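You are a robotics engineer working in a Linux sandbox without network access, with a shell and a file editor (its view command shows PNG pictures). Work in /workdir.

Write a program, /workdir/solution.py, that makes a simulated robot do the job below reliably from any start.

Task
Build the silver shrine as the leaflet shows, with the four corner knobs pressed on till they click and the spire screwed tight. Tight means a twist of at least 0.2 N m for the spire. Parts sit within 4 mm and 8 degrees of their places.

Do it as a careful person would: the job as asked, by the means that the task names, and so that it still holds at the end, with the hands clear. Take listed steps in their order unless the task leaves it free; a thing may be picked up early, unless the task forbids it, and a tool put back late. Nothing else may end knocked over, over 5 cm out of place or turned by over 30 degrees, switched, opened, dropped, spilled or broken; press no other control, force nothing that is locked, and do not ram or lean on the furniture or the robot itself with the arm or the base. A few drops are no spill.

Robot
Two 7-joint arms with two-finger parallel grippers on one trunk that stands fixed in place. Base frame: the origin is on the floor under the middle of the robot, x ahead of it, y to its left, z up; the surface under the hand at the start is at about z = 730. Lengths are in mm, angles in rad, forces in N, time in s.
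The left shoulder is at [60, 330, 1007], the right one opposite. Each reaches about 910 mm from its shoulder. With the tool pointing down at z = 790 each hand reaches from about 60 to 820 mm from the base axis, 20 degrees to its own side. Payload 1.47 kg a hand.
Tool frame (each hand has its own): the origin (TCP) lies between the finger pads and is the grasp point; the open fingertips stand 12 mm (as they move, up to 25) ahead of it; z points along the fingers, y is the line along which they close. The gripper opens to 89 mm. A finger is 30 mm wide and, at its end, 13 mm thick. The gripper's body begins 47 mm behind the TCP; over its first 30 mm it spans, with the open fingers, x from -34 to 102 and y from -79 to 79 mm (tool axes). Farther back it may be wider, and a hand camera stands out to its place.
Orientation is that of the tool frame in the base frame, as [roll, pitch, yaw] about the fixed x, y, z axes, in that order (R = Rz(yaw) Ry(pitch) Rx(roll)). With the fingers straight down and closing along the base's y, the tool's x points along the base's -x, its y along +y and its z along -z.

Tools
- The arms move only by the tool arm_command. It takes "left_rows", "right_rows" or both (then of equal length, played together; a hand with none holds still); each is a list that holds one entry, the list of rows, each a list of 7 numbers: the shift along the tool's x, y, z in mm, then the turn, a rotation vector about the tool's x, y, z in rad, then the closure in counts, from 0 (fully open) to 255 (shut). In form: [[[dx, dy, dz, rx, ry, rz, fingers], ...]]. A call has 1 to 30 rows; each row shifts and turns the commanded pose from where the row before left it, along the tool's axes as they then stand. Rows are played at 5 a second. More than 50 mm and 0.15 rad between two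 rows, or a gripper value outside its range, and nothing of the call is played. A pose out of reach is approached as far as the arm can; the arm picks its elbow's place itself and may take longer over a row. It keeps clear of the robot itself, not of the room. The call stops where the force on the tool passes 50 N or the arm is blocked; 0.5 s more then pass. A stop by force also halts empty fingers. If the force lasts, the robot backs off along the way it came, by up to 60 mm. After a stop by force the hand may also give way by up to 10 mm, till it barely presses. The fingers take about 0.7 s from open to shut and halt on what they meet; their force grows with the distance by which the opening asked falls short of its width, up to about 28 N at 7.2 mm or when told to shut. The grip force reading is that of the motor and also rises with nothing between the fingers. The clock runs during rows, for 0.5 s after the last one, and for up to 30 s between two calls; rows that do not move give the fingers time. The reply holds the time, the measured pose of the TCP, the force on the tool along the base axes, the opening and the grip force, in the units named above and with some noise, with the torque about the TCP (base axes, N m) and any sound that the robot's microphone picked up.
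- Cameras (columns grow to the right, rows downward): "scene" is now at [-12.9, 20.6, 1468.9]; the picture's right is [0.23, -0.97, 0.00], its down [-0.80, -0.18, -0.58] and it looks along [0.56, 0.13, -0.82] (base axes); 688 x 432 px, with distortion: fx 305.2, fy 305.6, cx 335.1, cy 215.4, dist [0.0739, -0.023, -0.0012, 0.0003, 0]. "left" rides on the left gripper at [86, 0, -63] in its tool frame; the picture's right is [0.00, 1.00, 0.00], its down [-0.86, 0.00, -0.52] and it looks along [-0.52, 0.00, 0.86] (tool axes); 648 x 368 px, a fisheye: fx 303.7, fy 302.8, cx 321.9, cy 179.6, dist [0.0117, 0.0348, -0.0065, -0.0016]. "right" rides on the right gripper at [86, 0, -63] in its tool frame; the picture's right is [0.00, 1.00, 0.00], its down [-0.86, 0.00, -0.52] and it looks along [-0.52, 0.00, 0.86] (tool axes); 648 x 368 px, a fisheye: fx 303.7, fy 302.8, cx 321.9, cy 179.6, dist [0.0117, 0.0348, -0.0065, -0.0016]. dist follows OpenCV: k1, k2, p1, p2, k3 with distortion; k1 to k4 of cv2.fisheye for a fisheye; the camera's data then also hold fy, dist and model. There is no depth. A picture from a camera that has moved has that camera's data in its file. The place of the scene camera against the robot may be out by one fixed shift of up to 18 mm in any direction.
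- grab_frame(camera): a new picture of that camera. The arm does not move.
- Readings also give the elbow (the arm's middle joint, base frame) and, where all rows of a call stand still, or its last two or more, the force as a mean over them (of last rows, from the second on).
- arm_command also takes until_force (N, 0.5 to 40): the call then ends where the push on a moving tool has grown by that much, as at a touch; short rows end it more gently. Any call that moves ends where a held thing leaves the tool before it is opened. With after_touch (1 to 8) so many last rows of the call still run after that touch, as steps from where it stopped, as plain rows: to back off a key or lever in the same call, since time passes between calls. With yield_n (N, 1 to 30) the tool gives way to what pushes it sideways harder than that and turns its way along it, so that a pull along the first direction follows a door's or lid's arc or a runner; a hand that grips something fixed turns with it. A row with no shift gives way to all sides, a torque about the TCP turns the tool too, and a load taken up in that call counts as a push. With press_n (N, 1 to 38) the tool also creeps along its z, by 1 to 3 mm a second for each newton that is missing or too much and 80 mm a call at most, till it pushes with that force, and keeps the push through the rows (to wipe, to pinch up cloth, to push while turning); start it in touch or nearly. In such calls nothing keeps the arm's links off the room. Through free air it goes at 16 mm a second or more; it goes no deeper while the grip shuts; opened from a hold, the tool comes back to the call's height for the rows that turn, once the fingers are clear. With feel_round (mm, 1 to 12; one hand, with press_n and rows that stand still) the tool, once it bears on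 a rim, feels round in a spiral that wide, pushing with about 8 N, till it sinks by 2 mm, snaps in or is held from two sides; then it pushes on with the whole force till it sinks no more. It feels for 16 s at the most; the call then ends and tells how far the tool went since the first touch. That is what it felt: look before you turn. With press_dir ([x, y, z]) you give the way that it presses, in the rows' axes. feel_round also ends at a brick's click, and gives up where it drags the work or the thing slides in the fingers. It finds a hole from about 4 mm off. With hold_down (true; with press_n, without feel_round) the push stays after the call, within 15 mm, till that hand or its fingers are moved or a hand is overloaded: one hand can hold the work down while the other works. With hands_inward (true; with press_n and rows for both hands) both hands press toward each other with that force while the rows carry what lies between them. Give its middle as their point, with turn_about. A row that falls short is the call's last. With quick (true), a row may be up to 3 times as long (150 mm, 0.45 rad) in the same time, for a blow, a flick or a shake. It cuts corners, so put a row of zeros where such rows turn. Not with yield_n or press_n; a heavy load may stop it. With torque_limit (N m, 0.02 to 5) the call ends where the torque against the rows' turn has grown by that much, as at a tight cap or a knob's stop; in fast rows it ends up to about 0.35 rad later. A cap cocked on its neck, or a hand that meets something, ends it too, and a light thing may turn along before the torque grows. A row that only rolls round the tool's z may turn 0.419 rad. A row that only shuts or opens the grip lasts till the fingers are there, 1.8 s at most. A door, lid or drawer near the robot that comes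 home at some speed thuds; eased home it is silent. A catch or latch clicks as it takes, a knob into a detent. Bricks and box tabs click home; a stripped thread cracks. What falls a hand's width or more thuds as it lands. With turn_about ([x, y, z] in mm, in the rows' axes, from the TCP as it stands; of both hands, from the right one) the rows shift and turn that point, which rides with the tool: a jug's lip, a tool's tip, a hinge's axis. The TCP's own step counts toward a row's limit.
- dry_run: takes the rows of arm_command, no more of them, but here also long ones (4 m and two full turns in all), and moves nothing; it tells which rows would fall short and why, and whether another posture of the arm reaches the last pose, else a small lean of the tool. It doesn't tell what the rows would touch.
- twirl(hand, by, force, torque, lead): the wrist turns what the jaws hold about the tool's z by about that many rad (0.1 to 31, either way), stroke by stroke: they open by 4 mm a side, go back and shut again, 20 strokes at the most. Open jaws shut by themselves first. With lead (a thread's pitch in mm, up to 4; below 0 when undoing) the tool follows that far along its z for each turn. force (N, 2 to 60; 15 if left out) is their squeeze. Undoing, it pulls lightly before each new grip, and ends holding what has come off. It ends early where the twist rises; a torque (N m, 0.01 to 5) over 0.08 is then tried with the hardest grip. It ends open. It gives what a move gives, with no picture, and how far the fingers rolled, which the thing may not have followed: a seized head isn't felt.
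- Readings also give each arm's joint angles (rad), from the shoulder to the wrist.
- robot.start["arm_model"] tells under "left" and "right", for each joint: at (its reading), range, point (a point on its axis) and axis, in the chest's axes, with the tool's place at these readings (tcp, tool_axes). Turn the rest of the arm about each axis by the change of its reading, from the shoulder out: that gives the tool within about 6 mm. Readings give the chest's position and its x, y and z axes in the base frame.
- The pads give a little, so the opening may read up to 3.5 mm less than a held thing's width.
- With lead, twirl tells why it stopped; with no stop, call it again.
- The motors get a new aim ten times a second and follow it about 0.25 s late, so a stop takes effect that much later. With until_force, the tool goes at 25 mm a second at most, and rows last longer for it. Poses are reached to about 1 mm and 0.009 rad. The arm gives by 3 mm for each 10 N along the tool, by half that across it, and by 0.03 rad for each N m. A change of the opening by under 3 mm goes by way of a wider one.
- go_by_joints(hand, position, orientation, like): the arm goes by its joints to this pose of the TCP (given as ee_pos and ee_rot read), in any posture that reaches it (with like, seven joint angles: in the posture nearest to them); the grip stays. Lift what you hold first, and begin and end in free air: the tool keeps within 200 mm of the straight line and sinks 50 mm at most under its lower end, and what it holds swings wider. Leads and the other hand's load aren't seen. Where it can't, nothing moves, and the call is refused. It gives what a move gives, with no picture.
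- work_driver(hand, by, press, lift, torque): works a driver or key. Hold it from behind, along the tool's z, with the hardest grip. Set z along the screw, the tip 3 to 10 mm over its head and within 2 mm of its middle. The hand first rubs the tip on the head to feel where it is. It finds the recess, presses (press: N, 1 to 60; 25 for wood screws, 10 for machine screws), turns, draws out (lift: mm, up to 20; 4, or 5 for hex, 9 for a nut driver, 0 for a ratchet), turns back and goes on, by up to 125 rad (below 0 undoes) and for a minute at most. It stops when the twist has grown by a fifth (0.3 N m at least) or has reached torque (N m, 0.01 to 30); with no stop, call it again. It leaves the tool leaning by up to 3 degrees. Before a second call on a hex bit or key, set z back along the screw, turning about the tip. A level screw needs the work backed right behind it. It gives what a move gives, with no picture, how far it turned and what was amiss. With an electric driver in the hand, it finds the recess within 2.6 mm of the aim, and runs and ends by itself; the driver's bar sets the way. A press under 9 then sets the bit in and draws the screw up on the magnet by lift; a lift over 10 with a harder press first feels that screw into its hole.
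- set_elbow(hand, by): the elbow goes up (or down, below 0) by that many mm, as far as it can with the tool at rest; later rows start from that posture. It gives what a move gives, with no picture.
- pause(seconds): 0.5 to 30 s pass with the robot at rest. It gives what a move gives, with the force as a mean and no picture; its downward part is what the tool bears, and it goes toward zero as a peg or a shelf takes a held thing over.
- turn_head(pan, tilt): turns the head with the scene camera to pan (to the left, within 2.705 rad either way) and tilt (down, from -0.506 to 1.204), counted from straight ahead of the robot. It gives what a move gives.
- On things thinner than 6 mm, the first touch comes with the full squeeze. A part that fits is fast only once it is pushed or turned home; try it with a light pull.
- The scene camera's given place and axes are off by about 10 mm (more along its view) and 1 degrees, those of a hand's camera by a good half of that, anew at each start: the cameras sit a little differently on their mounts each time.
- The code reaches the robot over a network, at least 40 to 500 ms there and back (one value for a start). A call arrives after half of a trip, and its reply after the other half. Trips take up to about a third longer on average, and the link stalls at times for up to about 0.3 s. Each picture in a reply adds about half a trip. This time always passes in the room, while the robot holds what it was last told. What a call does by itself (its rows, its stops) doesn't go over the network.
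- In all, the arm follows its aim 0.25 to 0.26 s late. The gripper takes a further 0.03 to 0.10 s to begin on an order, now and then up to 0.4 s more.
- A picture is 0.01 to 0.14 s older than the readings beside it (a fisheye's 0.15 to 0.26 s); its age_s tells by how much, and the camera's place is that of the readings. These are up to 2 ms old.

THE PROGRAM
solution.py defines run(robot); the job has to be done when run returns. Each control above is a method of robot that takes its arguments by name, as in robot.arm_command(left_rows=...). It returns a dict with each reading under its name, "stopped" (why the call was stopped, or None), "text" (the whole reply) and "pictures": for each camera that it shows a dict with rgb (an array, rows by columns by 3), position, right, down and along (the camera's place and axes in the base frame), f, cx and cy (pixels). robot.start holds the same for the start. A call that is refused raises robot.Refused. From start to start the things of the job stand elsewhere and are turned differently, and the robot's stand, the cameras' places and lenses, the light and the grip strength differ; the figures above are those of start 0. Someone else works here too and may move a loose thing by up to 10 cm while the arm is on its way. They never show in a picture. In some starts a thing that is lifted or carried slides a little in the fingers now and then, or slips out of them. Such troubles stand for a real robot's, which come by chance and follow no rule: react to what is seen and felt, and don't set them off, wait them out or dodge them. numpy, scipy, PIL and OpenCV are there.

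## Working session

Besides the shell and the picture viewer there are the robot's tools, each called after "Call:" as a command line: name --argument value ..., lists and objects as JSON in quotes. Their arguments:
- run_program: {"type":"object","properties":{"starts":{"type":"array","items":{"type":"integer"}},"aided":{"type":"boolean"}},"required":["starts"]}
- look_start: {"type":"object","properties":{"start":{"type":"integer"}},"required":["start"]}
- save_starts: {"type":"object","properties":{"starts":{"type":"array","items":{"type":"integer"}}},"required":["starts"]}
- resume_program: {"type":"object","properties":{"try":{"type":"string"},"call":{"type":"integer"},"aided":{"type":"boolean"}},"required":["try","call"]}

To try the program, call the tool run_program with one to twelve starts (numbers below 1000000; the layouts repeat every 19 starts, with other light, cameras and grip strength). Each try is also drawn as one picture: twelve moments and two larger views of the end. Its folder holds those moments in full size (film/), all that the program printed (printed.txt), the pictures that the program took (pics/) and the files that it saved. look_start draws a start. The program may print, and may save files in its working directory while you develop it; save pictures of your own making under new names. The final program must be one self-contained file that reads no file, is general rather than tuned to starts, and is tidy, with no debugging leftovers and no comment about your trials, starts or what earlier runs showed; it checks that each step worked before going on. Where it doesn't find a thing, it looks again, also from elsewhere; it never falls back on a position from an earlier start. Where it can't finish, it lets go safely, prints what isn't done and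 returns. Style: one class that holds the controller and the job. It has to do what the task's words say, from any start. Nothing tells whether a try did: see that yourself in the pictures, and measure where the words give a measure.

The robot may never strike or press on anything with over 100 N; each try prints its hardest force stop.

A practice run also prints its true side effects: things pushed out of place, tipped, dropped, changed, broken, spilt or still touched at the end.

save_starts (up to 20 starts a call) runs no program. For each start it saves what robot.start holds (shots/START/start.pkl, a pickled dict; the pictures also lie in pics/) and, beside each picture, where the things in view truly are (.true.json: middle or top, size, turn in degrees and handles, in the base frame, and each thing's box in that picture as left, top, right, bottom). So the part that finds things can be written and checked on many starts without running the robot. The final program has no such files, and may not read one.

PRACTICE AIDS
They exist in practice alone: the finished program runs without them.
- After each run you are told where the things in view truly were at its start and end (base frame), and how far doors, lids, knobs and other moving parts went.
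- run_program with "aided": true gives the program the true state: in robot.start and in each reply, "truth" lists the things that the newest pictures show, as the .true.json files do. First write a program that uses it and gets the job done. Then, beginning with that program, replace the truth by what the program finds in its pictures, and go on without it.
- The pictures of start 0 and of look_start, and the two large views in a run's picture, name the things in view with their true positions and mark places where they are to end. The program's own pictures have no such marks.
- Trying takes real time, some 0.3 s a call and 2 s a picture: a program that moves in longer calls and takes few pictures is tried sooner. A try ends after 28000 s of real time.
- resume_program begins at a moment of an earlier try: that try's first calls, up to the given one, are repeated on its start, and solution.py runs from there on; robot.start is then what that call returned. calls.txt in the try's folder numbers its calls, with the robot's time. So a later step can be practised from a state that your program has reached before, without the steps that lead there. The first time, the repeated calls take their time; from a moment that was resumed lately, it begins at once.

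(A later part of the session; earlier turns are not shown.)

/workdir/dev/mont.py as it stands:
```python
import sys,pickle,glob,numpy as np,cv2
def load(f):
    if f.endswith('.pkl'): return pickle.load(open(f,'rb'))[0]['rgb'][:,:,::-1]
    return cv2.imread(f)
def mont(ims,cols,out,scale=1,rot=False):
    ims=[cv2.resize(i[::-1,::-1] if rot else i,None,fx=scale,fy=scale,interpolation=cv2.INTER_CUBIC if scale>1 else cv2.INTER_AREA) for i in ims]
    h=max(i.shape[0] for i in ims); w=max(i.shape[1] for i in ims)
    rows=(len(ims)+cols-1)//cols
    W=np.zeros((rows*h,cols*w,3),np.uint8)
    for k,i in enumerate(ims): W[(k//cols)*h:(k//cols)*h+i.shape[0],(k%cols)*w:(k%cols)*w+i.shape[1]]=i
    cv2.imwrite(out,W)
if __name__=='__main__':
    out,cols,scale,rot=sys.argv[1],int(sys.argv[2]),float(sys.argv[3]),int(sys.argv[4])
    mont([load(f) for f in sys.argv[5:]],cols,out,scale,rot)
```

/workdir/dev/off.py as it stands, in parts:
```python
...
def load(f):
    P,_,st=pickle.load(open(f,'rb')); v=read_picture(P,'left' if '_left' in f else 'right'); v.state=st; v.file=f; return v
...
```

```bash
cd /workdir && cat src/d_find.py src/e_plan.py
```

```text
    def photograph(self, hand):
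        self.command("pause", seconds=0.5)
        view = read_picture(self.robot.grab_frame(camera=hand)["pictures"][hand], hand)
        view.hands = [apply(self.tcp(h), piece) for h in SIDE for piece in finger_pieces(min(self.width(h), OPEN))]
        return self.masked(view, view.hands, 4) if self.calibrated else view

    def viewpoint(self, hand, point, heading, distance):
        """A tool pose, clear and in reach, whose camera sees the point from about that side and distance."""
        body, relief = self.body(hand), widened(self.relief(), 20) + 25
        options = itertools.product((0, 0.3, -0.3, 0.6, -0.6, 1.0, -1.0), (0, 0.35, -0.3, 0.65), (0, 40, 80, 140, 200))
        for turn, pitch, more in sorted(options, key=lambda o: abs(o[0]) + abs(o[1]) + o[2] / 150):
            frame = downward(point, heading + turn, pitch) @ pose(-CAMERA - (distance + more) * GAZE)
            if above(relief, apply(frame, body)) and self.posture(hand, frame) is not None:
                return frame
        return None

    def look_at(self, hand, point, headings, distance):
        """Pictures of a point from several sides."""
        self.park(OTHER[hand])
        views = []
        for heading in headings:
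            frame = self.viewpoint(hand, point, heading, distance)
            if frame is not None:
                self.travel(hand, frame)
                views.append(self.photograph(hand))
        return views

    def survey(self, turn=0.0):
        """Pictures of the whole table from high above."""
        views = []
        for hand, spots in (("left", ((400, 380, -0.3), (600, 280, 0.3), (480, 120, 0))),
                            ("right", ((480, -50, 0), (600, -230, -0.3), (400, -330, 0.3)))):
            self.park(OTHER[hand])
            if self.held[hand] is None and self.opening[hand] < OPEN:
                self.jaws(hand, OPEN)
            for x, y, heading in spots:
                self.travel(hand, downward((x, y, MAT_Z), heading + turn, 0.5) @ pose(-CAMERA - 430 * GAZE))
                views.append(self.photograph(hand))
        return views

    def on_tray(self, point, margin):
        return (abs(apply(inv(self.tray.pose), point)[:2]) < TRAY_HALF + margin).all()

    def locate_plate(self, name, views, z, *without):
        """The best fit of the platform or the canopy with its top at height z, or None."""
        shape, relief = KINDS[name], self.relief(*without) if self.calibrated else None
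        others = [t.pose for t in self.things if t.name in ("platform", "canopy") and t.state == "loose"
                  and not any(t is w for w in without)]
        fits = []
        for guess in self.scan(name, views, z, lambda p: self.on_tray(p, 20)
                               and all(norm(p[:2] - other[:2, 3]) > 100 for other in others)):
            best = self.best_views(views, apply(guess, shape.middle), 6)
            fits += [self.refine(shape, guess @ pose((0, y, 0)), best, (10, 10, 0.5, 0.003, 0.003, 0.08),
                                 (14, 8, 5, 3, 2, 1.5), relief) for y in (-12, 12) if best]
        fit = max(fits, key=lambda f: f.score, default=None)
        return fit if fit and fit.score > 0.15 else None

    def explore(self):
        """Finds the tray and the platform, calibrates the cameras on them and finds all else."""
        for turn in (0, 0.5, -0.5):
            views = self.survey(turn)
            fits = [self.fit_with_mounts(KINDS["tray"], guess, views, (16, 10, 6, 4, 2.5, 1.5))
                    for guess in self.scan("tray", views, MAT_Z)[:2]]
            tray = max(fits, key=lambda f: f.score, default=None)
            if tray is None or tray.score < 0.25:
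                continue
            self.things, self.mounts = [], tray.mounts
            self.tray = self.add("tray", tray.pose, "fixed")
            for name, places in RACKS.items():
                for place in places:
                    self.add(name, tray.pose @ place, "racked", self.tray)
            self.add("leaflet", self.locate_leaflet(views), "fixed")
            platform = self.locate_plate("platform", views, MAT_Z + PLATFORM_HEIGHT)
            if platform is None:
                continue
            self.platform = self.add("platform", platform.pose, "loose")
            close = self.calibrate()
            if close:
                views = [self.masked(view, view.hands, 4) for view in views + close]
                self.update(self.tray, self.refine(KINDS["tray"], tray.pose, views[:6], LEVEL,
                                                   relief=self.relief(self.tray)).pose)
                for name, count in LOOSE.items():
                    for _ in range(count):
                        self.add(name, np.eye(4), "lost")
                self.find_lost(views)
                return
        raise RuntimeError("the tray or the platform was not found")

    def locate_leaflet(self, views):
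        """The leaflet stands behind the tray."""
        fits = [self.refine(KINDS["leaflet"], self.tray.pose @ pose((x, 220, TABLE_Z - MAT_Z)), views,
                            (30, 15, 0.01, 0.001, 0.001, 0.06), (20, 12, 8, 5, 3, 2)) for x in (-80, -20, 40, 100)]
        return max(fits, key=lambda f: f.score).pose

    def calibrate(self):
        """Finds how both cameras sit, from pictures of the platform; returns these, or None."""
        middle, views = self.platform.pose[:3, 3], []
        for hand in ("right", "left"):
            self.park(OTHER[hand])
            for turn, pitch, height, ahead, aside in CALIBRATION_POSES:
                frame = downward(middle + height * UP, self.outward(hand, middle) + SIDE[hand] * turn, pitch)
                frame = shifted(frame, (frame[:3, 0] * (ahead - 90 * pitch) + frame[:3, 1] * aside) * (1, 1, 0))
                if self.posture(hand, frame) is not None and self.follow(hand, frame):
                    views.append(self.photograph(hand))
        fit = self.fit_with_mounts(KINDS["platform"], self.platform.pose, views, (14, 9, 6, 4, 2.5, 1.5, 1.2, 1.2))
        if min(fit.scores) < 0.08 or fit.score < 0.2:
            return None
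        self.mounts, self.calibrated = fit.mounts, True
        self.update(self.platform, fit.pose)
        return views

    def settle(self, shape, guess, views, relief, spreads=(8, 6, 4, 2.5, 1.5, 1.2)):
        """Fits a loose part freely; if it may stand upright on what is under it, it is taken to."""
        free = self.refine(shape, guess, views, (5, 5, 5, 0.15, 0.15, 0.1), spreads, relief)
        if tilt(free.pose) < 0.25:
            middle = apply(free.pose, shape.middle)
            floor = np.median(heights(relief, free.pose[:3, 3] + ring(0, 0, 2)))
            standing = pose((*middle[:2], floor), bearing(free.pose[:, 0]))
            level = self.refine(shape, standing, views, LEVEL, (4, 2.5, 1.5, 1.2), relief)
            if level.score > 0.85 * free.score:
                return level
        return free

    def identify(self, shape, point, views, relief):
        """The best fit of a kind of part to a lump seen at a point, however it may lie."""
        views = self.best_views(views, point + 5 * UP, 6, relief)
        if len(views) < 2:
            return Record(score=0)
        return self.settle(shape, pose(point - shape.middle), views, relief)

    def find_lost(self, views):
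        """Finds in these pictures what it can of the parts whose place is not known."""
        for canopy in self.named("canopy", "lost"):
            fit = self.locate_plate("canopy", views, MAT_Z + 12)
            if fit:
                canopy.pose, canopy.state = fit.pose, "loose"
        for material in ("red", "silver", "gold"):
            lost = [t for t in self.things if t.state == "lost" and t.kind.material == material and t.name != "canopy"]
            names, relief, offers = sorted({t.name for t in lost}), self.relief(), []
            if not lost:
                continue
            smallest = min(names, key=lambda n: KINDS[n].size.prod())
            spots = self.spots(smallest, views, self.tray.pose[:2, 3] + (20, -30), (240, 440))
            for _, point in spots[:len(lost) + 6]:
                offers += [(name, self.identify(KINDS[name], point, views, relief)) for name in names]
            for name, fit in sorted(offers, key=lambda offer: -offer[1].score):
                parts = self.named(name, "lost")
                if parts and fit.score > 0.15 and self.vacant(apply(fit.pose, KINDS[name].middle)):
                    parts[0].pose, parts[0].state = fit.pose, "loose"

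    def vacant(self, point):
        """Whether no known part has its middle at this point."""
        return all(norm(apply(t.pose, t.kind.middle) - point) > 14 for t in self.things
                   if t.state not in ("held", "lost"))

    # -------------------------------------------------------------- planning

    def crowding(self, reliefs, tool, narrow, wide):
        """A cost for how near the hand comes to things on its way to a pose; infinite if it touches."""
        points = apply(tool, hand_points(narrow, wide))
        if approach(tool)[2] < 0.995:
            points = np.vstack([points[i::2] + 20 * i * approach(tool) for i in (0, 1)] + [points[1::2]])
        allowance = 0.15 * (points[:, 2] - points[:, 2].min())
        for relief, (margin, cost) in zip(reliefs, MARGINS):
            if (points[:, 2] - np.minimum(margin, allowance) > heights(relief, points) + 0.5).all():
                return cost
        return np.inf

    def strain(self, hand, tool, relief):
        """A cost for how near to its limits the arm is at a tool pose; infinite if it cannot be there."""
        angles = self.posture(hand, tool)
        if angles is None or not above(relief, self.arm_points(hand, angles)):
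            return np.inf
        return (0.1 * abs(angles[6]) + 3 * max(0, abs(angles[6]) - 2.5) + 4 * max(0, 0.85 - angles[3])
                + 2 * max(0, 0.5 - abs(angles[5])))

    def rate(self, shape, where, lean, reliefs):
        """By heading, what it costs each hand to grip a part at this pose, and the spare opening to use."""
        costs, spares = np.full((2, len(shape.headings)), np.inf), []
        for i, heading in enumerate(shape.headings):
            tool = where @ grasp(shape, heading, lean)
            cost, spare = min((self.crowding(reliefs, tool, shape.grip[0], shape.grip[0] + spare) + extra, spare)
                              for spare, extra in ((18, 0), (8, 0.6)))
            spares.append(spare)
            for h, hand in enumerate(SIDE):
                if cost < np.inf:
                    costs[h, i] = cost + self.strain(hand, tool, reliefs[0])
                if costs[h, i] < np.inf:
                    costs[h, i] += self.strain(hand, shifted(tool, shape.rise * approach(tool)), reliefs[0])
        return costs, spares

    def plan(self, parts, base, places, hands=tuple(SIDE)):
        """Chooses which part goes to which place next, with which hand and grip; None if none can."""
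        shape = parts[0].kind
        ends = [part.pose for part in parts] + [base.pose @ place for place in places]

        @functools.lru_cache(None)
        def reliefs(part):
            relief = self.relief(*parts[part:part + 1])
            return [widened(relief, margin) for margin, _ in MARGINS]

        @functools.lru_cache(None)
        def rated(end, lean):
            return self.rate(shape, ends[end], lean, reliefs(min(end, len(parts))))

        turn = shape.headings[:, None] - shape.headings
        mismatch = np.where(np.cos(turn * shape.turns) < 0.999, np.inf, 0) + 0.4 * (shape.turns == 2) * (turn != 0)
        barred = np.array([0 if hand in hands else np.inf for hand in SIDE])[:, None, None]
        plans, costs = {}, np.full((len(parts), len(places)), 1e3)
        for i, j in np.ndindex(costs.shape):
            for lean in shape.leans:
                if 7 * abs(lean) >= costs[i, j]:
                    break
                (taking, spares), (putting, _) = rated(i, lean), rated(len(parts) + j, lean)
                total = taking[:, :, None] + putting[:, None] + mismatch + barred + 7 * abs(lean)
                h, a, b = np.unravel_index(total.argmin(), total.shape)
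                if total[h, a, b] < costs[i, j]:
                    costs[i, j] = total[h, a, b]
                    plans[i, j] = Record(hand=list(SIDE)[h], part=parts[i], base=base, place=places[j],
                                         target=places[j] @ pose(turn=turn[b, a]), cost=costs[i, j],
                                         grasp=grasp(shape, shape.headings[a], lean), spare=spares[a])
        return plans.get(min(zip(*linear_sum_assignment(costs)), key=lambda pair: costs[pair]))
```

```bash
cd /workdir && cat src/f_job.py; cat dev/tail.py; cat dev/build.sh; cat dev/rv.py; cat dev/x1.py
```

```text
    # -------------------------------------------------------------- handling

    def holds(self, hand):
        return self.width(hand) > self.held[hand].kind.grip[0] - 2.5

    def inspect(self, plan):
        """Looks closely at a part and ends over it, ready to grip; False if the plan no longer suits."""
        hand, part = plan.hand, plan.part
        tool = part.pose @ plan.grasp
        heading, middle = bearing(tool[:, 1]) + np.pi / 2, apply(part.pose, part.kind.middle)
        toward = np.sign(np.sin(self.outward(hand, middle) - heading)) or 1
        turns = (1.5,) if part.state == "racked" else (3.0, 1.5)
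        self.park(OTHER[hand])
        self.jaws(hand, 70)
        views = self.look_at(hand, middle, [heading + toward * t for t in turns], 150 + part.kind.size.max() / 2)
        self.travel(hand, shifted(tool, part.kind.rise * approach(tool)))
        views.append(self.photograph(hand))
        relief = self.relief(part)
        if part.state == "racked":
            fit = self.refine(part.kind, part.pose, views, LEVEL, relief=relief)
        else:
            fit = self.settle(part.kind, part.pose, views, relief)
        if fit.score < 0.12 or (part.state == "loose" and fit.scores[-1] < 0.08):
            part.state, part.carrier = "lost", None
            return False
        change = inv(part.pose) @ fit.pose
        part.pose = fit.pose
        return norm(change[:3, 3]) < 6 and tilt(change) < 0.12

    def take(self, plan):
        """Grips a part from where inspect has left the hand and lifts it clear."""
        hand, part, shape = plan.hand, plan.part, plan.part.kind
        tool = part.pose @ plan.grasp
        away = approach(tool)
        self.jaws(hand, shape.grip[0] + plan.spare)
        self.trim(hand, shifted(tool, shape.rise * away), 1.5)
        blocked = self.line(hand, shifted(tool, 3 * away), step=10, until_force=5)
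        if not blocked:
            self.trim(hand, tool)
            before = self.tcp(hand)
            self.jaws(hand, 0)
        if blocked or abs(self.width(hand) - shape.grip[0]) > 2.5:
            self.jaws(hand, shape.grip[0] + plan.spare)
            self.line(hand, shifted(self.tcp(hand), shape.rise * away), step=10, until_force=10)
            part.state, part.carrier = "lost", None
            raise RuntimeError(f"the {part.name} was not where it had been seen")
        slack = inv(before) @ tool
        part.hold = twist((slack[0, 3], 0, slack[2, 3], 0, rotvec(slack)[1], 0)) @ inv(plan.grasp)
        part.state, part.carrier, self.held[hand] = "held", None, part
        stuck = self.line(hand, shifted(self.tcp(hand), 25 * away), step=5, until_force=15)
        if stuck or self.line(hand, shifted(self.tcp(hand), 20 * away), step=10) or not self.holds(hand):
            raise RuntimeError(f"the {part.name} did not come up")

    def locate_base(self, hand, base):
        """Measures the platform or the canopy with the hand that works on it; None if it is elsewhere."""
        view, part = self.photograph(hand), self.held[hand]
        if part:
            view = self.masked(view, [apply(self.tcp(hand) @ part.hold, p) for p in part.kind.pieces], 6)
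        fit = self.refine(base.kind, base.pose, [view], (3, 3, 0.4, 0.002, 0.002, 0.02), relief=self.relief(base))
        if fit.score < 0.12:
            return None
        self.update(base, pose((*fit.pose[:2, 3], base.pose[2, 3]), bearing(fit.pose[:, 0])))
        return fit.pose

    def sink(self, hand, goal, part, feel):
        """Lowers a held part into its place, feeling for it if need be; True once it sits."""
        entry = part.kind.entry

        def gap():
            return self.tcp(hand)[2, 3] - goal[2, 3]

        if self.line(hand, shifted(goal, (entry + 4) * UP), step=8, until_force=5):
            return False
        self.trim(hand, shifted(goal, (entry + 4) * UP), 0.4)
        for height in np.arange(entry - 16, 3, -20):
            if self.line(hand, shifted(goal, height * UP), step=2, until_force=5):
                break
        touched = self.line(hand, shifted(goal, -7 * UP), step=2, until_force=5)
        if feel and touched and gap() > 3 and self.holds(hand):
            self.play(hand, [self.row(hand)] * 2, press_n=10, feel_round=4, press_dir=(-self.tcp(hand)[2, :3]).tolist())
            if gap() > 3:
                self.line(hand, shifted(self.tcp(hand), -(gap() + 4) * UP), step=2, until_force=6)
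        return touched and gap() < 3 and self.holds(hand)

    def put(self, plan):
        """Carries the held part to its place and seats it; the fingers stay on it."""
        hand, part, base = plan.hand, plan.part, plan.base
        for attempt in range(3):
            self.travel(hand, shifted(base.pose @ plan.target @ inv(part.hold), (part.kind.entry + 25) * UP))
            if not self.holds(hand):
                raise RuntimeError(f"the {part.name} slipped out")
            measured = base.pose if part.name == "canopy" else self.locate_base(hand, base)
            if measured is None:
                raise RuntimeError(f"the {base.name} is not where it was")
            goal = pose(apply(measured, plan.target[:3, 3]), (base.pose @ plan.target)[:3, :3]) @ inv(part.hold)
            self.sounds.clear()
            if self.sink(hand, goal, part, attempt > 0):
                return
            self.line(hand, shifted(goal, (part.kind.entry + 25) * UP), step=5, until_force=15)
        raise RuntimeError(f"the {part.name} does not go in")

    def click(self, hand):
        """Presses a knob down until it clicks."""
        for force in (10, 18, 28):
            if self.heard("snap"):
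                return
            self.line(hand, shifted(self.tcp(hand), -12 * UP), step=2, until_force=force)
        if not self.heard("snap"):
            raise RuntimeError("a knob did not click")

    def let_go(self, plan):
        hand, part = plan.hand, plan.part
        self.jaws(hand, max(self.opening[hand], part.kind.grip[0] + 9))
        part.pose, part.state, part.carrier, part.place = plan.base.pose @ plan.target, "mounted", plan.base, plan.place
        self.held[hand] = None
        self.line(hand, shifted(self.tcp(hand), part.kind.rise * UP), step=10, until_force=8)

    def brace(self, hand, canopy):
        """Bears down on the canopy with two fingertips, so that a twist cannot wring it off its pillars."""
        side = np.sign(apply(inv(canopy.pose), self.shoulder(hand))[0])
        self.jaws(hand, 40)
        for lean in (0.95, 0.8, 1.1):
            tool = (downward(apply(canopy.pose, (side * 64, 0, 12)), bearing(side * canopy.pose[:, 0]), -lean)
                    @ pose((-15, 0, -fingertip(40))))
            near = shifted(tool, 8 * UP)
            far = near @ pose((0, 0, -110))
            if self.posture(hand, near) is not None and self.follow(hand, far):
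                break
        else:
            raise RuntimeError("the canopy cannot be held")
        if self.line(hand, near, step=15, until_force=6) or not self.line(hand, shifted(tool, -8 * UP), 2, until_force=4):
            raise RuntimeError("the canopy was not met where it had been seen")
        self.play(hand, [self.row(hand)] * 8, press_n=18, hold_down=True, press_dir=(-self.tcp(hand)[2, :3]).tolist())
        return near, far

    def screw(self, plan):
        """Screws the spire tight while the other hand holds the canopy."""
        hand, helper = plan.hand, OTHER[plan.hand]
        way_back = self.brace(helper, plan.base)
        tight = False
        for by in (30, 15, 3, 3):
            self.command("twirl", hand=hand, by=by, lead=1, force=28, torque=0.25)
            tight = "torque asked for" in self.state["text"]
            if tight:
                break
        self.opening[hand] = self.width(hand)
        for frame in way_back:
            self.line(helper, frame, step=10)
        if not tight:
            raise RuntimeError("the spire is not tight")

    # ------------------------------------------------------------------- job

    def mount_one(self, name, base, places):
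        if not self.named(name, "racked", "loose"):
            self.find_lost(self.survey())
            return
        plan = self.plan(self.named(name, "racked", "loose"), base, places)
        if plan is None:
            raise RuntimeError(f"no way to bring the {name} to its place")
        if name == "canopy":
            middle = base.pose[:3, 3]
            views = self.look_at(plan.hand, middle, self.outward(plan.hand, middle) + np.array([-1.5, 1.5]), 260)
            self.update(base, self.refine(base.kind, base.pose, views, LEVEL, relief=self.relief(base)).pose)
        if not self.inspect(plan):
            return
        self.take(plan)
        self.put(plan)
        if name == "knob":
            self.click(plan.hand)
        if name == "spire":
            self.screw(plan)
        self.let_go(plan)

    def mount(self, name, base, places):
        """Does one step of the leaflet."""
        for _ in range(len(places) + 4):
            free = [p for p in places if not any(t.place is p for t in self.named(name, "mounted"))]
            if not free:
                return
            try:
                self.mount_one(name, base, free)
            except RuntimeError as error:
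                print("Trouble:", error)
                for hand, part in self.held.items():
                    if part and self.holds(hand):
                        raise
                    if part:
                        part.state, self.held[hand] = "lost", None
                        self.jaws(hand, 40)
        raise RuntimeError(f"the {name} could not be mounted")

    def run(self):
        try:
            self.explore()
            for name, base, places in STEPS:
                self.mount(name, self.named(base)[0], places)
            for hand in SIDE:
                self.park(hand)
        except RuntimeError as error:
            print("Not done:", error)


def run(robot):
    ShrineBuilder(robot).run()


# ======== development harness ========
import pickle, time, traceback
np.set_printoptions(linewidth=200,suppress=True,precision=1)
TN={'arch':'red arch','seat':'lotus seat','cushion':'velvet cushion','vase':'little vase','dome':'shrine dome','platform':'shrine platform'}
def f2(x): return '['+' '.join('%.2f'%v for v in x)+']'
class Dev(ShrineBuilder):
    n=0; pics=0; t0=time.time(); c0=time.process_time()
    def log(s,*a):
        with open('log.txt','a') as f: print('%d %.0fs'%(s.n,s.state['t']),*a,file=f)
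    @classmethod
    def restore(c,robot,path):
        d=pickle.load(open(path,'rb')); s=c.__new__(c); T=d.pop('things'); vars(s).update(d); s.robot=robot; s.state=dict(robot.start); s.held={h:None for h in SIDE}
        s.things=[Record(**t) for t in T]
        for t in s.things:
            t.kind=KINDS[t.name]; t.carrier=None if t.carrier is None else s.things[t.carrier]
            if getattr(t,'place',None) is not None: t.place=[p for n,_,P in STEPS if n==t.name for p in P if np.allclose(p,t.place)][0]
        s.tray=s.named('tray')[0]; s.platform=s.named('platform')[0]; return s
    def command(s,tool,**k):
        s.n+=1
        try: r=super().command(tool,**k)
        except s.robot.Refused as e: s.log('REFUSED',tool,str(e)[:150]); raise
        st=s.state
        if s.sounds and s.sounds!=getattr(s,'_snd',None): s.log('HEARD',s.sounds[-1])
        s._snd=list(s.sounds)
        if r and 'as much as was asked' not in r: s.log('STOP',tool,r[:140])
        if tool=='twirl' or k.get('feel_round'): s.log(tool,st['text'].split('head pan')[1][22:].replace('\n','; ')[:260])
        return r
    def photograph(s,hand):
        g=s.robot.grab_frame; keep={}
        class R:
            Refused=s.robot.Refused
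            def __getattr__(_,n): return getattr(real,n)
            def grab_frame(_,**k): keep.update(g(**k)); return keep
        real=s.robot; s.robot=R()
        try: v=super().photograph(hand)
        finally: s.robot=real
        s.n+=1; s.pics+=1; v.id=s.pics
        if 'truth' in keep: s.state['truth']=keep['truth']
        P=dict(keep['pictures'][hand])
        pickle.dump((P,None,{k:x for k,x in s.state.items() if k not in('pictures','arm_model')},s.mounts,[(t.name,t.pose,t.state,getattr(t,'hold',None)) for t in s.things]),open(f'p{s.pics:03d}_{hand}_.pkl','wb'))
        return v
    def snapshot(s,tag):
        pickle.dump({k:v for k,v in vars(s).items() if k not in('robot','state','things','held','tray','platform','last')}|{'things':[{k:(v if k not in('kind','carrier','place') else None if k=='kind' or v is None else [i for i,u in enumerate(s.things) if u is v][0] if k=='carrier' else v) for k,v in vars(t).items()} for t in s.things]},open(f'snap_{s.n}_{tag}.pkl','wb'))
    def true(s,p):
        L=[t for t in s.state.get('truth',[]) if t['name']==TN.get(p.name,p.name) or p.name in t['name']]
        if not L: return ''
        c=apply(p.pose,p.kind.middle); t=min(L,key=lambda t:norm(c-t['centre'])); return 'true err %s tilt %s'%(c-t['centre'],t['tilt']) if norm(c-t['centre'])<25 else 'true? %s'%[(t['centre'],t['tilt']) for t in L]
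    def fit_with_mounts(s,*a):
        f=super().fit_with_mounts(*a); s.log('mounts %.2f min %.2f n %d'%(f.score,min(f.scores),len(f.scores)),f.pose[:3,3]); return f
    def find_lost(s,views):
        s.surveys=getattr(s,'surveys',0)+1
        lost=[t for t in s.things if t.state=='lost']; super().find_lost(views)
        s.log('found',' '.join('%s %s t%d;'%(t.name,np.round(t.pose[:3,3]).astype(int),np.degrees(tilt(t.pose))) if t.state!='lost' else t.name+' MISSING;' for t in lost))
    def survey(s,*a):
        if s.calibrated and getattr(s,'_sv',None)==sum(t.state=='mounted' for t in s.things): raise LookupError('again')
        if s.calibrated: s._sv=sum(t.state=='mounted' for t in s.things)
        return super().survey(*a)
    def refine(s,*a,**k): s.last=super().refine(*a,**k); return s.last
    def settle(s,*a,**k): s.last=super().settle(*a,**k); return s.last
    def plan(s,parts,*a,**k):
        s.snapshot(parts[0].name); p=super().plan(parts,*a,**k)
        if not p: raise LookupError('no way for '+parts[0].name)
        if p: s.log('PLAN',p.part.name,p.hand,'cost %.1f lean %.2f spare %d'%(p.cost,np.arccos(-p.grasp[2,2]),p.spare),np.round(p.part.pose[:3,3]),'->',p.place[:2,3],'cpu %.0f real %.0f'%(time.process_time()-s.c0,time.time()-s.t0))
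        return p
    def inspect(s,plan):
        a=plan.part.pose; r=super().inspect(plan); p=plan.part
        s.log('  inspect p%d'%s.pics,r,'%.2f'%s.last.score,f2(s.last.scores),'moved',(p.pose-a)[:3,3],'tilt %.0f'%np.degrees(tilt(p.pose)),s.true(p)); return r
    def locate_base(s,hand,base):
        a=base.pose; r=super().locate_base(hand,base); s.log('  base p%d %.2f'%(s.pics,s.last.score),(s.last.pose-a)[:3,3],'yaw %.1f'%np.degrees(rotvec(inv(a)@s.last.pose)[2])); return r
    def mount(s,name,*a):
        try: super().mount(name,*a)
        except (RuntimeError,LookupError) as e:
            if name in('pillar','canopy') or any(s.held.values()): raise
            s.log('SKIP',e)
    def sink(s,hand,goal,part,feel):
        part.pose=s.tcp(hand)@part.hold; s.log('  held',s.true(part),'w',s.width(hand))
        r=super().sink(hand,goal,part,feel); s.log('  sink',bool(r),(inv(goal)@s.tcp(hand))[:3,3]*(1,1,-1),'w',s.width(hand)); return r
def run(robot):
    d=Dev(robot)
    try: d.run()
    except Exception: traceback.print_exc(); print(traceback.format_exc()[-1500:])
    d.log('END cpu %.0f real %.0f'%(time.process_time()-d.c0,time.time()-d.t0))
#!/bin/sh
cd /workdir; cat src/[a-h]_*.py > final.py; cat final.py dev/tail.py $@ > solution.py; python3 -m py_compile solution.py && wc -l final.py
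"""replay helpers: rebuild a builder from a saved picture"""
from off import *
def shot(run,n):
    f=glob.glob(f'/workdir/runs/{run}*/p{n:03d}_*.pkl')[0]
    P,_,st,mounts,things=pickle.load(open(f,'rb'))
    b=blank(); b.mounts=mounts; b.state=st; b.held={h:None for h in SIDE}; b.calibrated=True
    v=read_picture(P,'left' if '_left' in f else 'right'); v.state=st; v.file=f
    for name,T,state,hold in things:
        t=b.add(name,T,state); t.hold=hold
        if state=='held': b.held[v.hand]=t
    b.tray=b.named('tray')[0]
    if b.named('platform'): b.platform=b.named('platform')[0]
    v.hands=[apply(b.tcp(h),p) for h in SIDE for p in finger_pieces(min(b.width(h),OPEN))]
    return b,b.masked(v,v.hands,4)
def tile(ims,out,cols,w=640):
    ims=[cv2.resize(i,None,fx=min(w/i.shape[1],w*.75/i.shape[0]),fy=min(w/i.shape[1],w*.75/i.shape[0]),interpolation=cv2.INTER_AREA) for i in ims]
    H=max(i.shape[0] for i in ims); R=-(-len(ims)//cols); o=np.zeros((R*H,cols*w,3),np.uint8)
    for k,i in enumerate(ims): o[k//cols*H:k//cols*H+i.shape[0],k%cols*w:k%cols*w+i.shape[1]]=i
    cv2.imwrite(out,o)
def run(robot):
    d=Dev.restore(robot,'/workdir/runs/020_start107/snap_214_vase.pkl'); 
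    name='vase'; places=[p for n,_,P in STEPS if n==name for p in P]; free=[p for p in places if not any(t.place is p for t in d.named(name,'mounted'))]
    plan=d.plan(d.named(name,'racked'),d.platform,free); d.inspect(plan); d.take(plan)
    hand,part,base=plan.hand,plan.part,plan.base; e=part.kind.entry
    d.travel(hand,shifted(base.pose@plan.target@inv(part.hold),(e+25)*UP))
    def F(): return np.array(d.state[hand+'_force'])
    k=0
    for off in (1.0,1.6):
      for strat in ('plain12','press','yield','pressyield','dither','feel2'):
        k+=1; m=d.locate_base(hand,base)
        goal=pose(apply(m,plan.target[:3,3]),(base.pose@plan.target)[:3,:3])@inv(part.hold)
        o=off*np.array([np.cos(k*2.4),np.sin(k*2.4),0]); g=shifted(goal,o)
        d.line(hand,shifted(g,(e+4)*UP),step=8); d.trim(hand,shifted(g,(e+4)*UP),0.3)
        d.line(hand,shifted(g,-7*UP),step=2,until_force=4); a=(d.tcp(hand)-goal)[:3,3]; f=F(); t=d.state['t']; down=(-d.tcp(hand)[2,:3]).tolist(); r=None
        try:
          if a[2]>2.5:
            if strat=='plain12': r=d.line(hand,shifted(d.tcp(hand),-(a[2]+6)*UP),step=1.5,until_force=12)
            if strat=='press': r=d.play(hand,[d.row(hand)]*10,press_n=10,press_dir=down)
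            if strat=='yield': r=d.line(hand,shifted(d.tcp(hand),-(a[2]+6)*UP),step=1.5,until_force=10,yield_n=1.5)
            if strat=='pressyield': r=d.play(hand,[d.row(hand)]*12,press_n=8,press_dir=down,yield_n=1)
            if strat=='dither':
                P=np.array([[0,0]]+[[1.0*np.cos(i*np.pi/4),1.0*np.sin(i*np.pi/4)] for i in range(16)]+[[0,0],[0,0]]); r=d.play(hand,[d.row(hand,(*q,0,0,0,0)) for q in np.diff(P,axis=0)],press_n=6,press_dir=down)
            if strat=='feel2': r=d.play(hand,[d.row(hand)]*2,press_n=8,feel_round=2,press_dir=down)
        except robot.Refused as x: r='REF '+str(x)[:80]
        d.log('X',strat,'off',o[:2],'first',a,'F',f,'then',(d.tcp(hand)-goal)[:3,3],'F',F(),'tilt %.1f'%np.degrees(norm(rotvec(inv(goal)@d.tcp(hand)))),'%.1fs'%(d.state['t']-t),str(r)[:60])
        d.line(hand,shifted(d.tcp(hand),(e+6)*UP),step=3); d.line(hand,shifted(goal,(e+25)*UP),step=8)
```

View /workdir/start0/pics/000_scene.png

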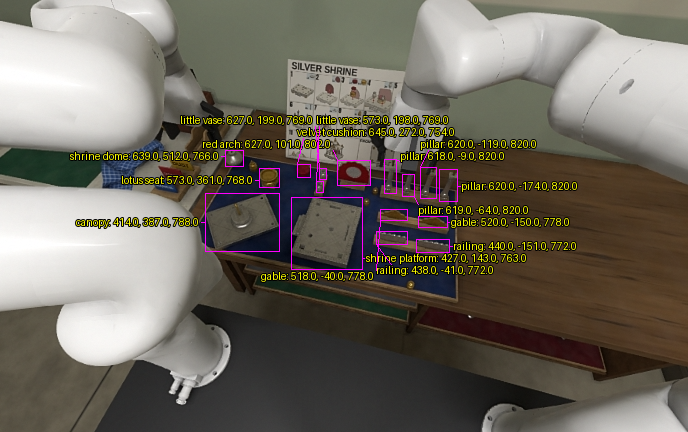

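```bash
cd /workdir && cat dev/off.py dev/kin.py; ls runs | tail -30; ls data; ls runs/020_start107 | head -40; cat runs/020_start107/log.txt | head -80
```

```text
"""offline harness"""
import pickle,glob,time,sys,numpy as np,cv2,os
np.set_printoptions(linewidth=200,suppress=True,precision=2)
src=''.join(open(f).read() for f in sorted(glob.glob('/workdir/src/[a-h]_*.py')))
if 'class ShrineBuilder' not in src: src=src.replace('    # ------------------------------------------------------------- the model','class ShrineBuilder:\n    # the model')
open('/tmp/sol_off.py','w').write(src); sys.path.insert(0,'/tmp'); sys.path.insert(0,'/workdir/dev')
from sol_off import *
from mont import mont
def blank():
    b=ShrineBuilder.__new__(ShrineBuilder); b.things=[]; b.mounts={h:np.eye(4) for h in SIDE}; return b
def load(f):
    P,_,st=pickle.load(open(f,'rb')); v=read_picture(P,'left' if '_left' in f else 'right'); v.state=st; v.file=f; return v
def views(s,kind='*'): return [load(f) for f in sorted(glob.glob(f'/workdir/data/{s}/p*t_{kind}.pkl'))]
def truth(s): return pickle.load(open(f'/workdir/data/{s}/p001_scene_.pkl','rb'))[1]['truth']
def calibrated(s):
    b=blank(); c=pickle.load(open(f'/workdir/data/cal{s}.pkl','rb')); b.mounts={h:twist(c[h][:6]) for h in c}; return b
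def draw(b,v,items,scale=3,pad=25,crop=True,gain=1.3):
    im=cv2.resize(np.clip(v.rgb[:,:,::-1]*gain,0,255).astype(np.uint8),None,fx=scale,fy=scale,interpolation=cv2.INTER_CUBIC); U=[]
    for shape,T in items:
        seen=inv(b.eye(v))@T
        for m,E in [(m,outline(p,seen)) for m,p in shape.skins.items()]+([(None,shape.holes)] if shape.holes is not None else []):
            if not len(E): continue
            uv,n,off,s,vis=find_edges(v,seen,E,m,1.2); U.append(uv)
            for a,o,w in zip(uv,off,s): cv2.circle(im,tuple(((a+.5)*scale-.5).round().astype(int).tolist()),1 if scale>3 else 0,(0,255,0) if w>.1 and abs(o)<1 else (255,0,255),-1)
    if crop and U:
        U=np.vstack(U); a=np.maximum(U.min(0)-pad,0).astype(int)*scale; c=np.maximum((U.max(0)+pad).astype(int)*scale,a+5); im=im[a[1]:c[1],a[0]:c[0]]
        if not im.size: im=np.zeros((5,5,3),np.uint8)
    return im
def tcp(st,h): return pose(st[h+'_ee_pos'],Rotation.from_euler('xyz',st[h+'_ee_rot']).as_matrix())
def fingers(b,v): return b.masked(v,[apply(tcp(v.state,v.hand),p) for p in finger_pieces(v.state[v.hand+'_width'])],4)
def setup(s):
    b=calibrated(s); S=[fingers(b,v) for v in views(s,'survey')]; V=S+[fingers(b,v) for v in views(s,'cal')]; tr=truth(s)
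    P=[t for t in tr if t['name']=='shrine platform'][0]; Tp=pose(P['centre'],np.radians(P['yaw']))@pose((0,11,18))
    A=[t for t in tr if t['name']=='red arch'][0]; Tt=pose((*A['centre'][:2],745),np.radians(A['yaw']))@pose((-45,-130,0))
    b.add('platform',Tp,'loose')
    f=b.refine(KINDS['tray'],Tt,S,(5,5,.1,.001,.001,.02),relief=b.relief()); tray=b.add('tray',f.pose,'fixed')
    for n,L in RACKS.items():
        for T in L: b.add(n,tray.pose@T,'racked',tray)
    R=b.relief()
    F=[b.refine(KINDS['leaflet'],tray.pose@pose((x,225,-15)),V,(30,15,.1,.01,.01,.06),(20,12,8,5,3,2),R,tray.pose) for x in (-60,20)]
    f=max(F,key=lambda f:f.score); b.add('leaflet',f.pose,'fixed'); b.note='leaflet %s %s'%((inv(tray.pose)@f.pose)[:3,3],['%.2f'%f.score for f in F])
    return b,S,V,tr,tray,Tp,Tt
"""kinematic dry run of the whole job on a saved layout"""
from off import *
from model15 import MODEL
class Rb:
    Refused=ValueError
    start={'arm_model':MODEL,'chest position':[0,0,1007.1],'chest axes':np.eye(3).tolist()}
class Kin(ShrineBuilder):
    def __init__(s,world):
        super().__init__(Rb); s.calibrated=True; s.out=[]; s.calls=0
        for n,T,st in world: s.add(n,T,st)
        s.tray=s.named('tray')[0]; s.platform=s.named('platform')[0]
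        for h in SIDE: s.set(h,s.rest_pose(h)); s.state[h+'_width']=OPEN
    def set(s,h,T,q=None):
        s.state[h+'_ee_pos']=T[:3,3]; s.state[h+'_ee_rot']=Rotation.from_matrix(T[:3,:3]).as_euler('xyz')
        q=s.posture(h,T) if q is None else q
        if q is None: s.out.append('NOIK %s %s'%(h,np.round(T[:3,3])))
        else: s.state[h+'_joint angles']=q
    def command(s,tool,**k):
        s.calls+=1; s.state['text']='torque asked for'
        if tool=='go_by_joints': s.set(k['hand'],pose(k['position'],Rotation.from_euler('xyz',k['orientation']).as_matrix()),np.array(k['like']))
        if tool=='arm_command':
            for h in SIDE:
                if h+'_rows' in k:
                    T=s.tcp(h)
                    for r in k[h+'_rows'][0]: T=T@twist(np.array(r[:6]))
                    s.set(h,T); s.state[h+'_width']=max(s.opening[h],s.w)
            if k.get('until_force')==4: return 'touch'
    w=0
    def photograph(s,hand): return None
    def refine(s,shape,guess,*a,**k): return Record(pose=guess,score=1,scores=[1])
    def settle(s,shape,guess,*a,**k): return Record(pose=guess,score=1,scores=[1])
    def locate_base(s,h,b): return b.pose
    def sink(s,hand,goal,*a): s.line(hand,goal); return True
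    def click(s,h): pass
    def plan(s,*a,**k):
        p=super().plan(*a,**k)
        if p: s.w=p.part.kind.grip[0]; s.out.append('%s%s%.1f%s'%(p.part.name[:3],p.hand[0].upper(),p.cost,'' if p.grasp[2,2]<-.999 else '/%.2f'%np.arccos(-p.grasp[2,2])))
        return p
    def find_lost(s,v): raise RuntimeError('lost')
    def brace(s,h,c):
        s.w=0; r=super().brace(h,c); s.out.append('brace %s'%np.round(s.joints(h),1)); return r
    def mount(s,name,*a):
        try: super().mount(name,*a)
        except RuntimeError as e:
            s.out.append('FAIL %s'%e); s.held={h:None for h in SIDE}
if __name__=='__main__':
  for n in map(int,sys.argv[1:]):
    t0=time.time(); b=Kin(pickle.load(open(f'/workdir/data/world{n}.pkl','rb')))
    b.explore=lambda:None; b.run(); print(n,'%.0fs'%(time.time()-t0),' '.join(b.out),flush=True)
007_start14
007_start15
007_start16
007_start17
007_start18
008_start15
009_start15
010_start15
011_start15
012_start15
013_start15
014_start15
015_start15
016_start15
017_start15
018_start15
019_start15
020_start100
020_start101
020_start102
020_start103
020_start104
020_start105
020_start106
020_start107
020_start108
020_start109
020_start110
020_start111
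021_start107
0
1
10
11
12
13
14
15
16
17
18
2
3
4
5
6
7
8
9
cal0.pkl
cal1.pkl
cal10.pkl
cal11.pkl
cal12.pkl
cal13.pkl
cal14.pkl
cal15.pkl
cal16.pkl
cal17.pkl
cal18.pkl
cal2.pkl
cal3.pkl
cal4.pkl
cal5.pkl
cal6.pkl
cal7.pkl
cal8.pkl
cal9.pkl
cale1.pkl
det0.pkl
det1.pkl
det10.pkl
det11.pkl
det12.pkl
det13.pkl
det14.pkl
det15.pkl
det16.pkl
det17.pkl
det18.pkl
det2.pkl
det3.pkl
det4.pkl
det5.pkl
det6.pkl
det7.pkl
det8.pkl
det9.pkl
e1
world0.pkl
world1.pkl
world10.pkl
world11.pkl
world12.pkl
world13.pkl
world14.pkl
world15.pkl
world16.pkl
world17.pkl
world18.pkl
world2.pkl
world3.pkl
world4.pkl
world5.pkl
world6.pkl
world7.pkl
world8.pkl
world9.pkl
calls.txt
film
film.png
p001_left_.pkl
p002_left_.pkl
p003_left_.pkl
p004_right_.pkl
p005_right_.pkl
p006_right_.pkl
p007_right_.pkl
p008_right_.pkl
p009_right_.pkl
p010_right_.pkl
p011_right_.pkl
p012_right_.pkl
p013_right_.pkl
p014_right_.pkl
p015_right_.pkl
p016_right_.pkl
p017_right_.pkl
p018_left_.pkl
p019_left_.pkl
p020_left_.pkl
p021_left_.pkl
p022_left_.pkl
p023_left_.pkl
p024_left_.pkl
p025_left_.pkl
p026_left_.pkl
p027_left_.pkl
p028_left_.pkl
p029_right_.pkl
p030_right_.pkl
p031_right_.pkl
p032_left_.pkl
p033_left_.pkl
p034_left_.pkl
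p035_right_.pkl
p036_right_.pkl
p037_right_.pklcat: runs/020_start107/log.txt: No such file or directory
```

```bash
cd /workdir/dev && ls ../data/1 | head -40 && export OMP_NUM_THREADS=1 OPENBLAS_NUM_THREADS=1 && cat > /tmp/a.py <<'E'
import sys; sys.path.insert(0,'/workdir/dev')
import pickle,glob,cv2,numpy as np
ims=[]
for s in (1,5,7,10):
    F=sorted(glob.glob(f'/workdir/data/{s}/p*t_survey.pkl'))
    for k in (0,4):
        P=pickle.load(open(F[k],'rb'))[0]; ims.append(np.clip(P['rgb'][:,:,::-1]*1.3,0,255).astype(np.uint8))
o=np.vstack([np.hstack(ims[i:i+2]) for i in range(0,8,2)]); cv2.imwrite('/tmp/a.png',o)
for s in range(19):
    tr=pickle.load(open(f'/workdir/data/{s}/p001_scene_.pkl','rb'))[1]['truth']
    print(s,' '.join('%s%s t%s;'%(t['name'].split()[-1],[int(x) for x in t['centre']],t['tilt']) for t in tr if any(k in t['name'] for k in ('knob','spire','dome','cushion','canopy','platform'))))
E
python3 /tmp/a.py
```

```text
calls.txt
film
film.png
p001_scene_.pkl
p002_left_survey.pkl
p003_left_survey.pkl
p004_left_survey.pkl
p005_left_cal.pkl
p006_left_cal.pkl
p007_left_cal.pkl
p008_left_cal.pkl
p009_left_cal.pkl
p010_left_cal.pkl
p011_left_cal.pkl
p012_right_survey.pkl
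p013_right_survey.pkl
p014_right_survey.pkl
p015_right_cal.pkl
p016_right_cal.pkl
p017_right_cal.pkl
p018_right_cal.pkl
p019_right_cal.pkl
p020_right_cal.pkl
p021_right_cal.pkl
pics
printed.txt
solution.py
0 platform[427, 143, 763] t0; cushion[645, 272, 754] t0; canopy[414, 387, 788] t0; dome[639, 512, 766] t0;
1 platform[416, 166, 763] t0; cushion[588, 278, 754] t0; canopy[418, 439, 788] t0; dome[675, 484, 766] t0;
2 platform[325, 58, 763] t0; cushion[575, 380, 754] t0; canopy[323, 327, 788] t0; dome[555, 301, 766] t0;
3 platform[350, 11, 763] t0; cushion[589, 271, 749] t36; canopy[310, 283, 788] t0; dome[463, 324, 766] t0;
4 platform[356, 74, 763] t0; cushion[589, 370, 754] t0; canopy[349, 348, 788] t0; dome[513, 366, 766] t0;
5 platform[452, -59, 763] t0; cushion[589, 65, 754] t0; canopy[431, 218, 788] t0; dome[640, 271, 766] t0;
6 platform[345, 122, 763] t0; cushion[470, 76, 754] t0; canopy[303, 360, 788] t0; dome[550, 413, 766] t0;
7 platform[501, -48, 763] t0; cushion[637, 77, 754] t0; canopy[464, 221, 788] t0; dome[619, 286, 766] t0;
8 platform[501, 52, 763] t0; cushion[711, 289, 754] t0; canopy[484, 278, 788] t0; dome[579, 418, 766] t0;
9 platform[401, 92, 763] t0; cushion[536, 37, 754] t0; canopy[390, 332, 788] t0; dome[585, 478, 760] t38;
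10 platform[377, 91, 763] t0; cushion[655, 368, 747] t25; canopy[392, 342, 788] t0; dome[525, 242, 766] t0;
11 platform[419, 7, 763] t0; cushion[678, 261, 754] t0; canopy[439, 246, 788] t0; dome[612, 369, 766] t0;
12 platform[448, -13, 763] t0; cushion[586, 110, 754] t0; canopy[399, 226, 788] t0; dome[606, 321, 766] t0;
13 platform[351, 52, 763] t0; cushion[533, 399, 754] t0; canopy[322, 319, 788] t0; dome[602, 312, 760] t37;
14 platform[451, 102, 763] t0; cushion[664, 337, 754] t0; canopy[412, 315, 788] t0; dome[535, 490, 759] t30;
15 platform[342, 111, 763] t0; cushion[538, 230, 754] t0; canopy[304, 311, 788] t0; dome[462, 422, 766] t0;
16 platform[444, -14, 763] t0; cushion[596, -66, 754] t0; canopy[466, 248, 788] t0; dome[673, 285, 766] t0;
17 platform[464, 121, 763] t0; cushion[724, 386, 754] t0; canopy[448, 323, 788] t0; dome[643, 367, 766] t0;
18 platform[473, 23, 763] t0; cushion[706, 112, 754] t0; canopy[452, 298, 788] t0; dome[618, 353, 766] t0;
```

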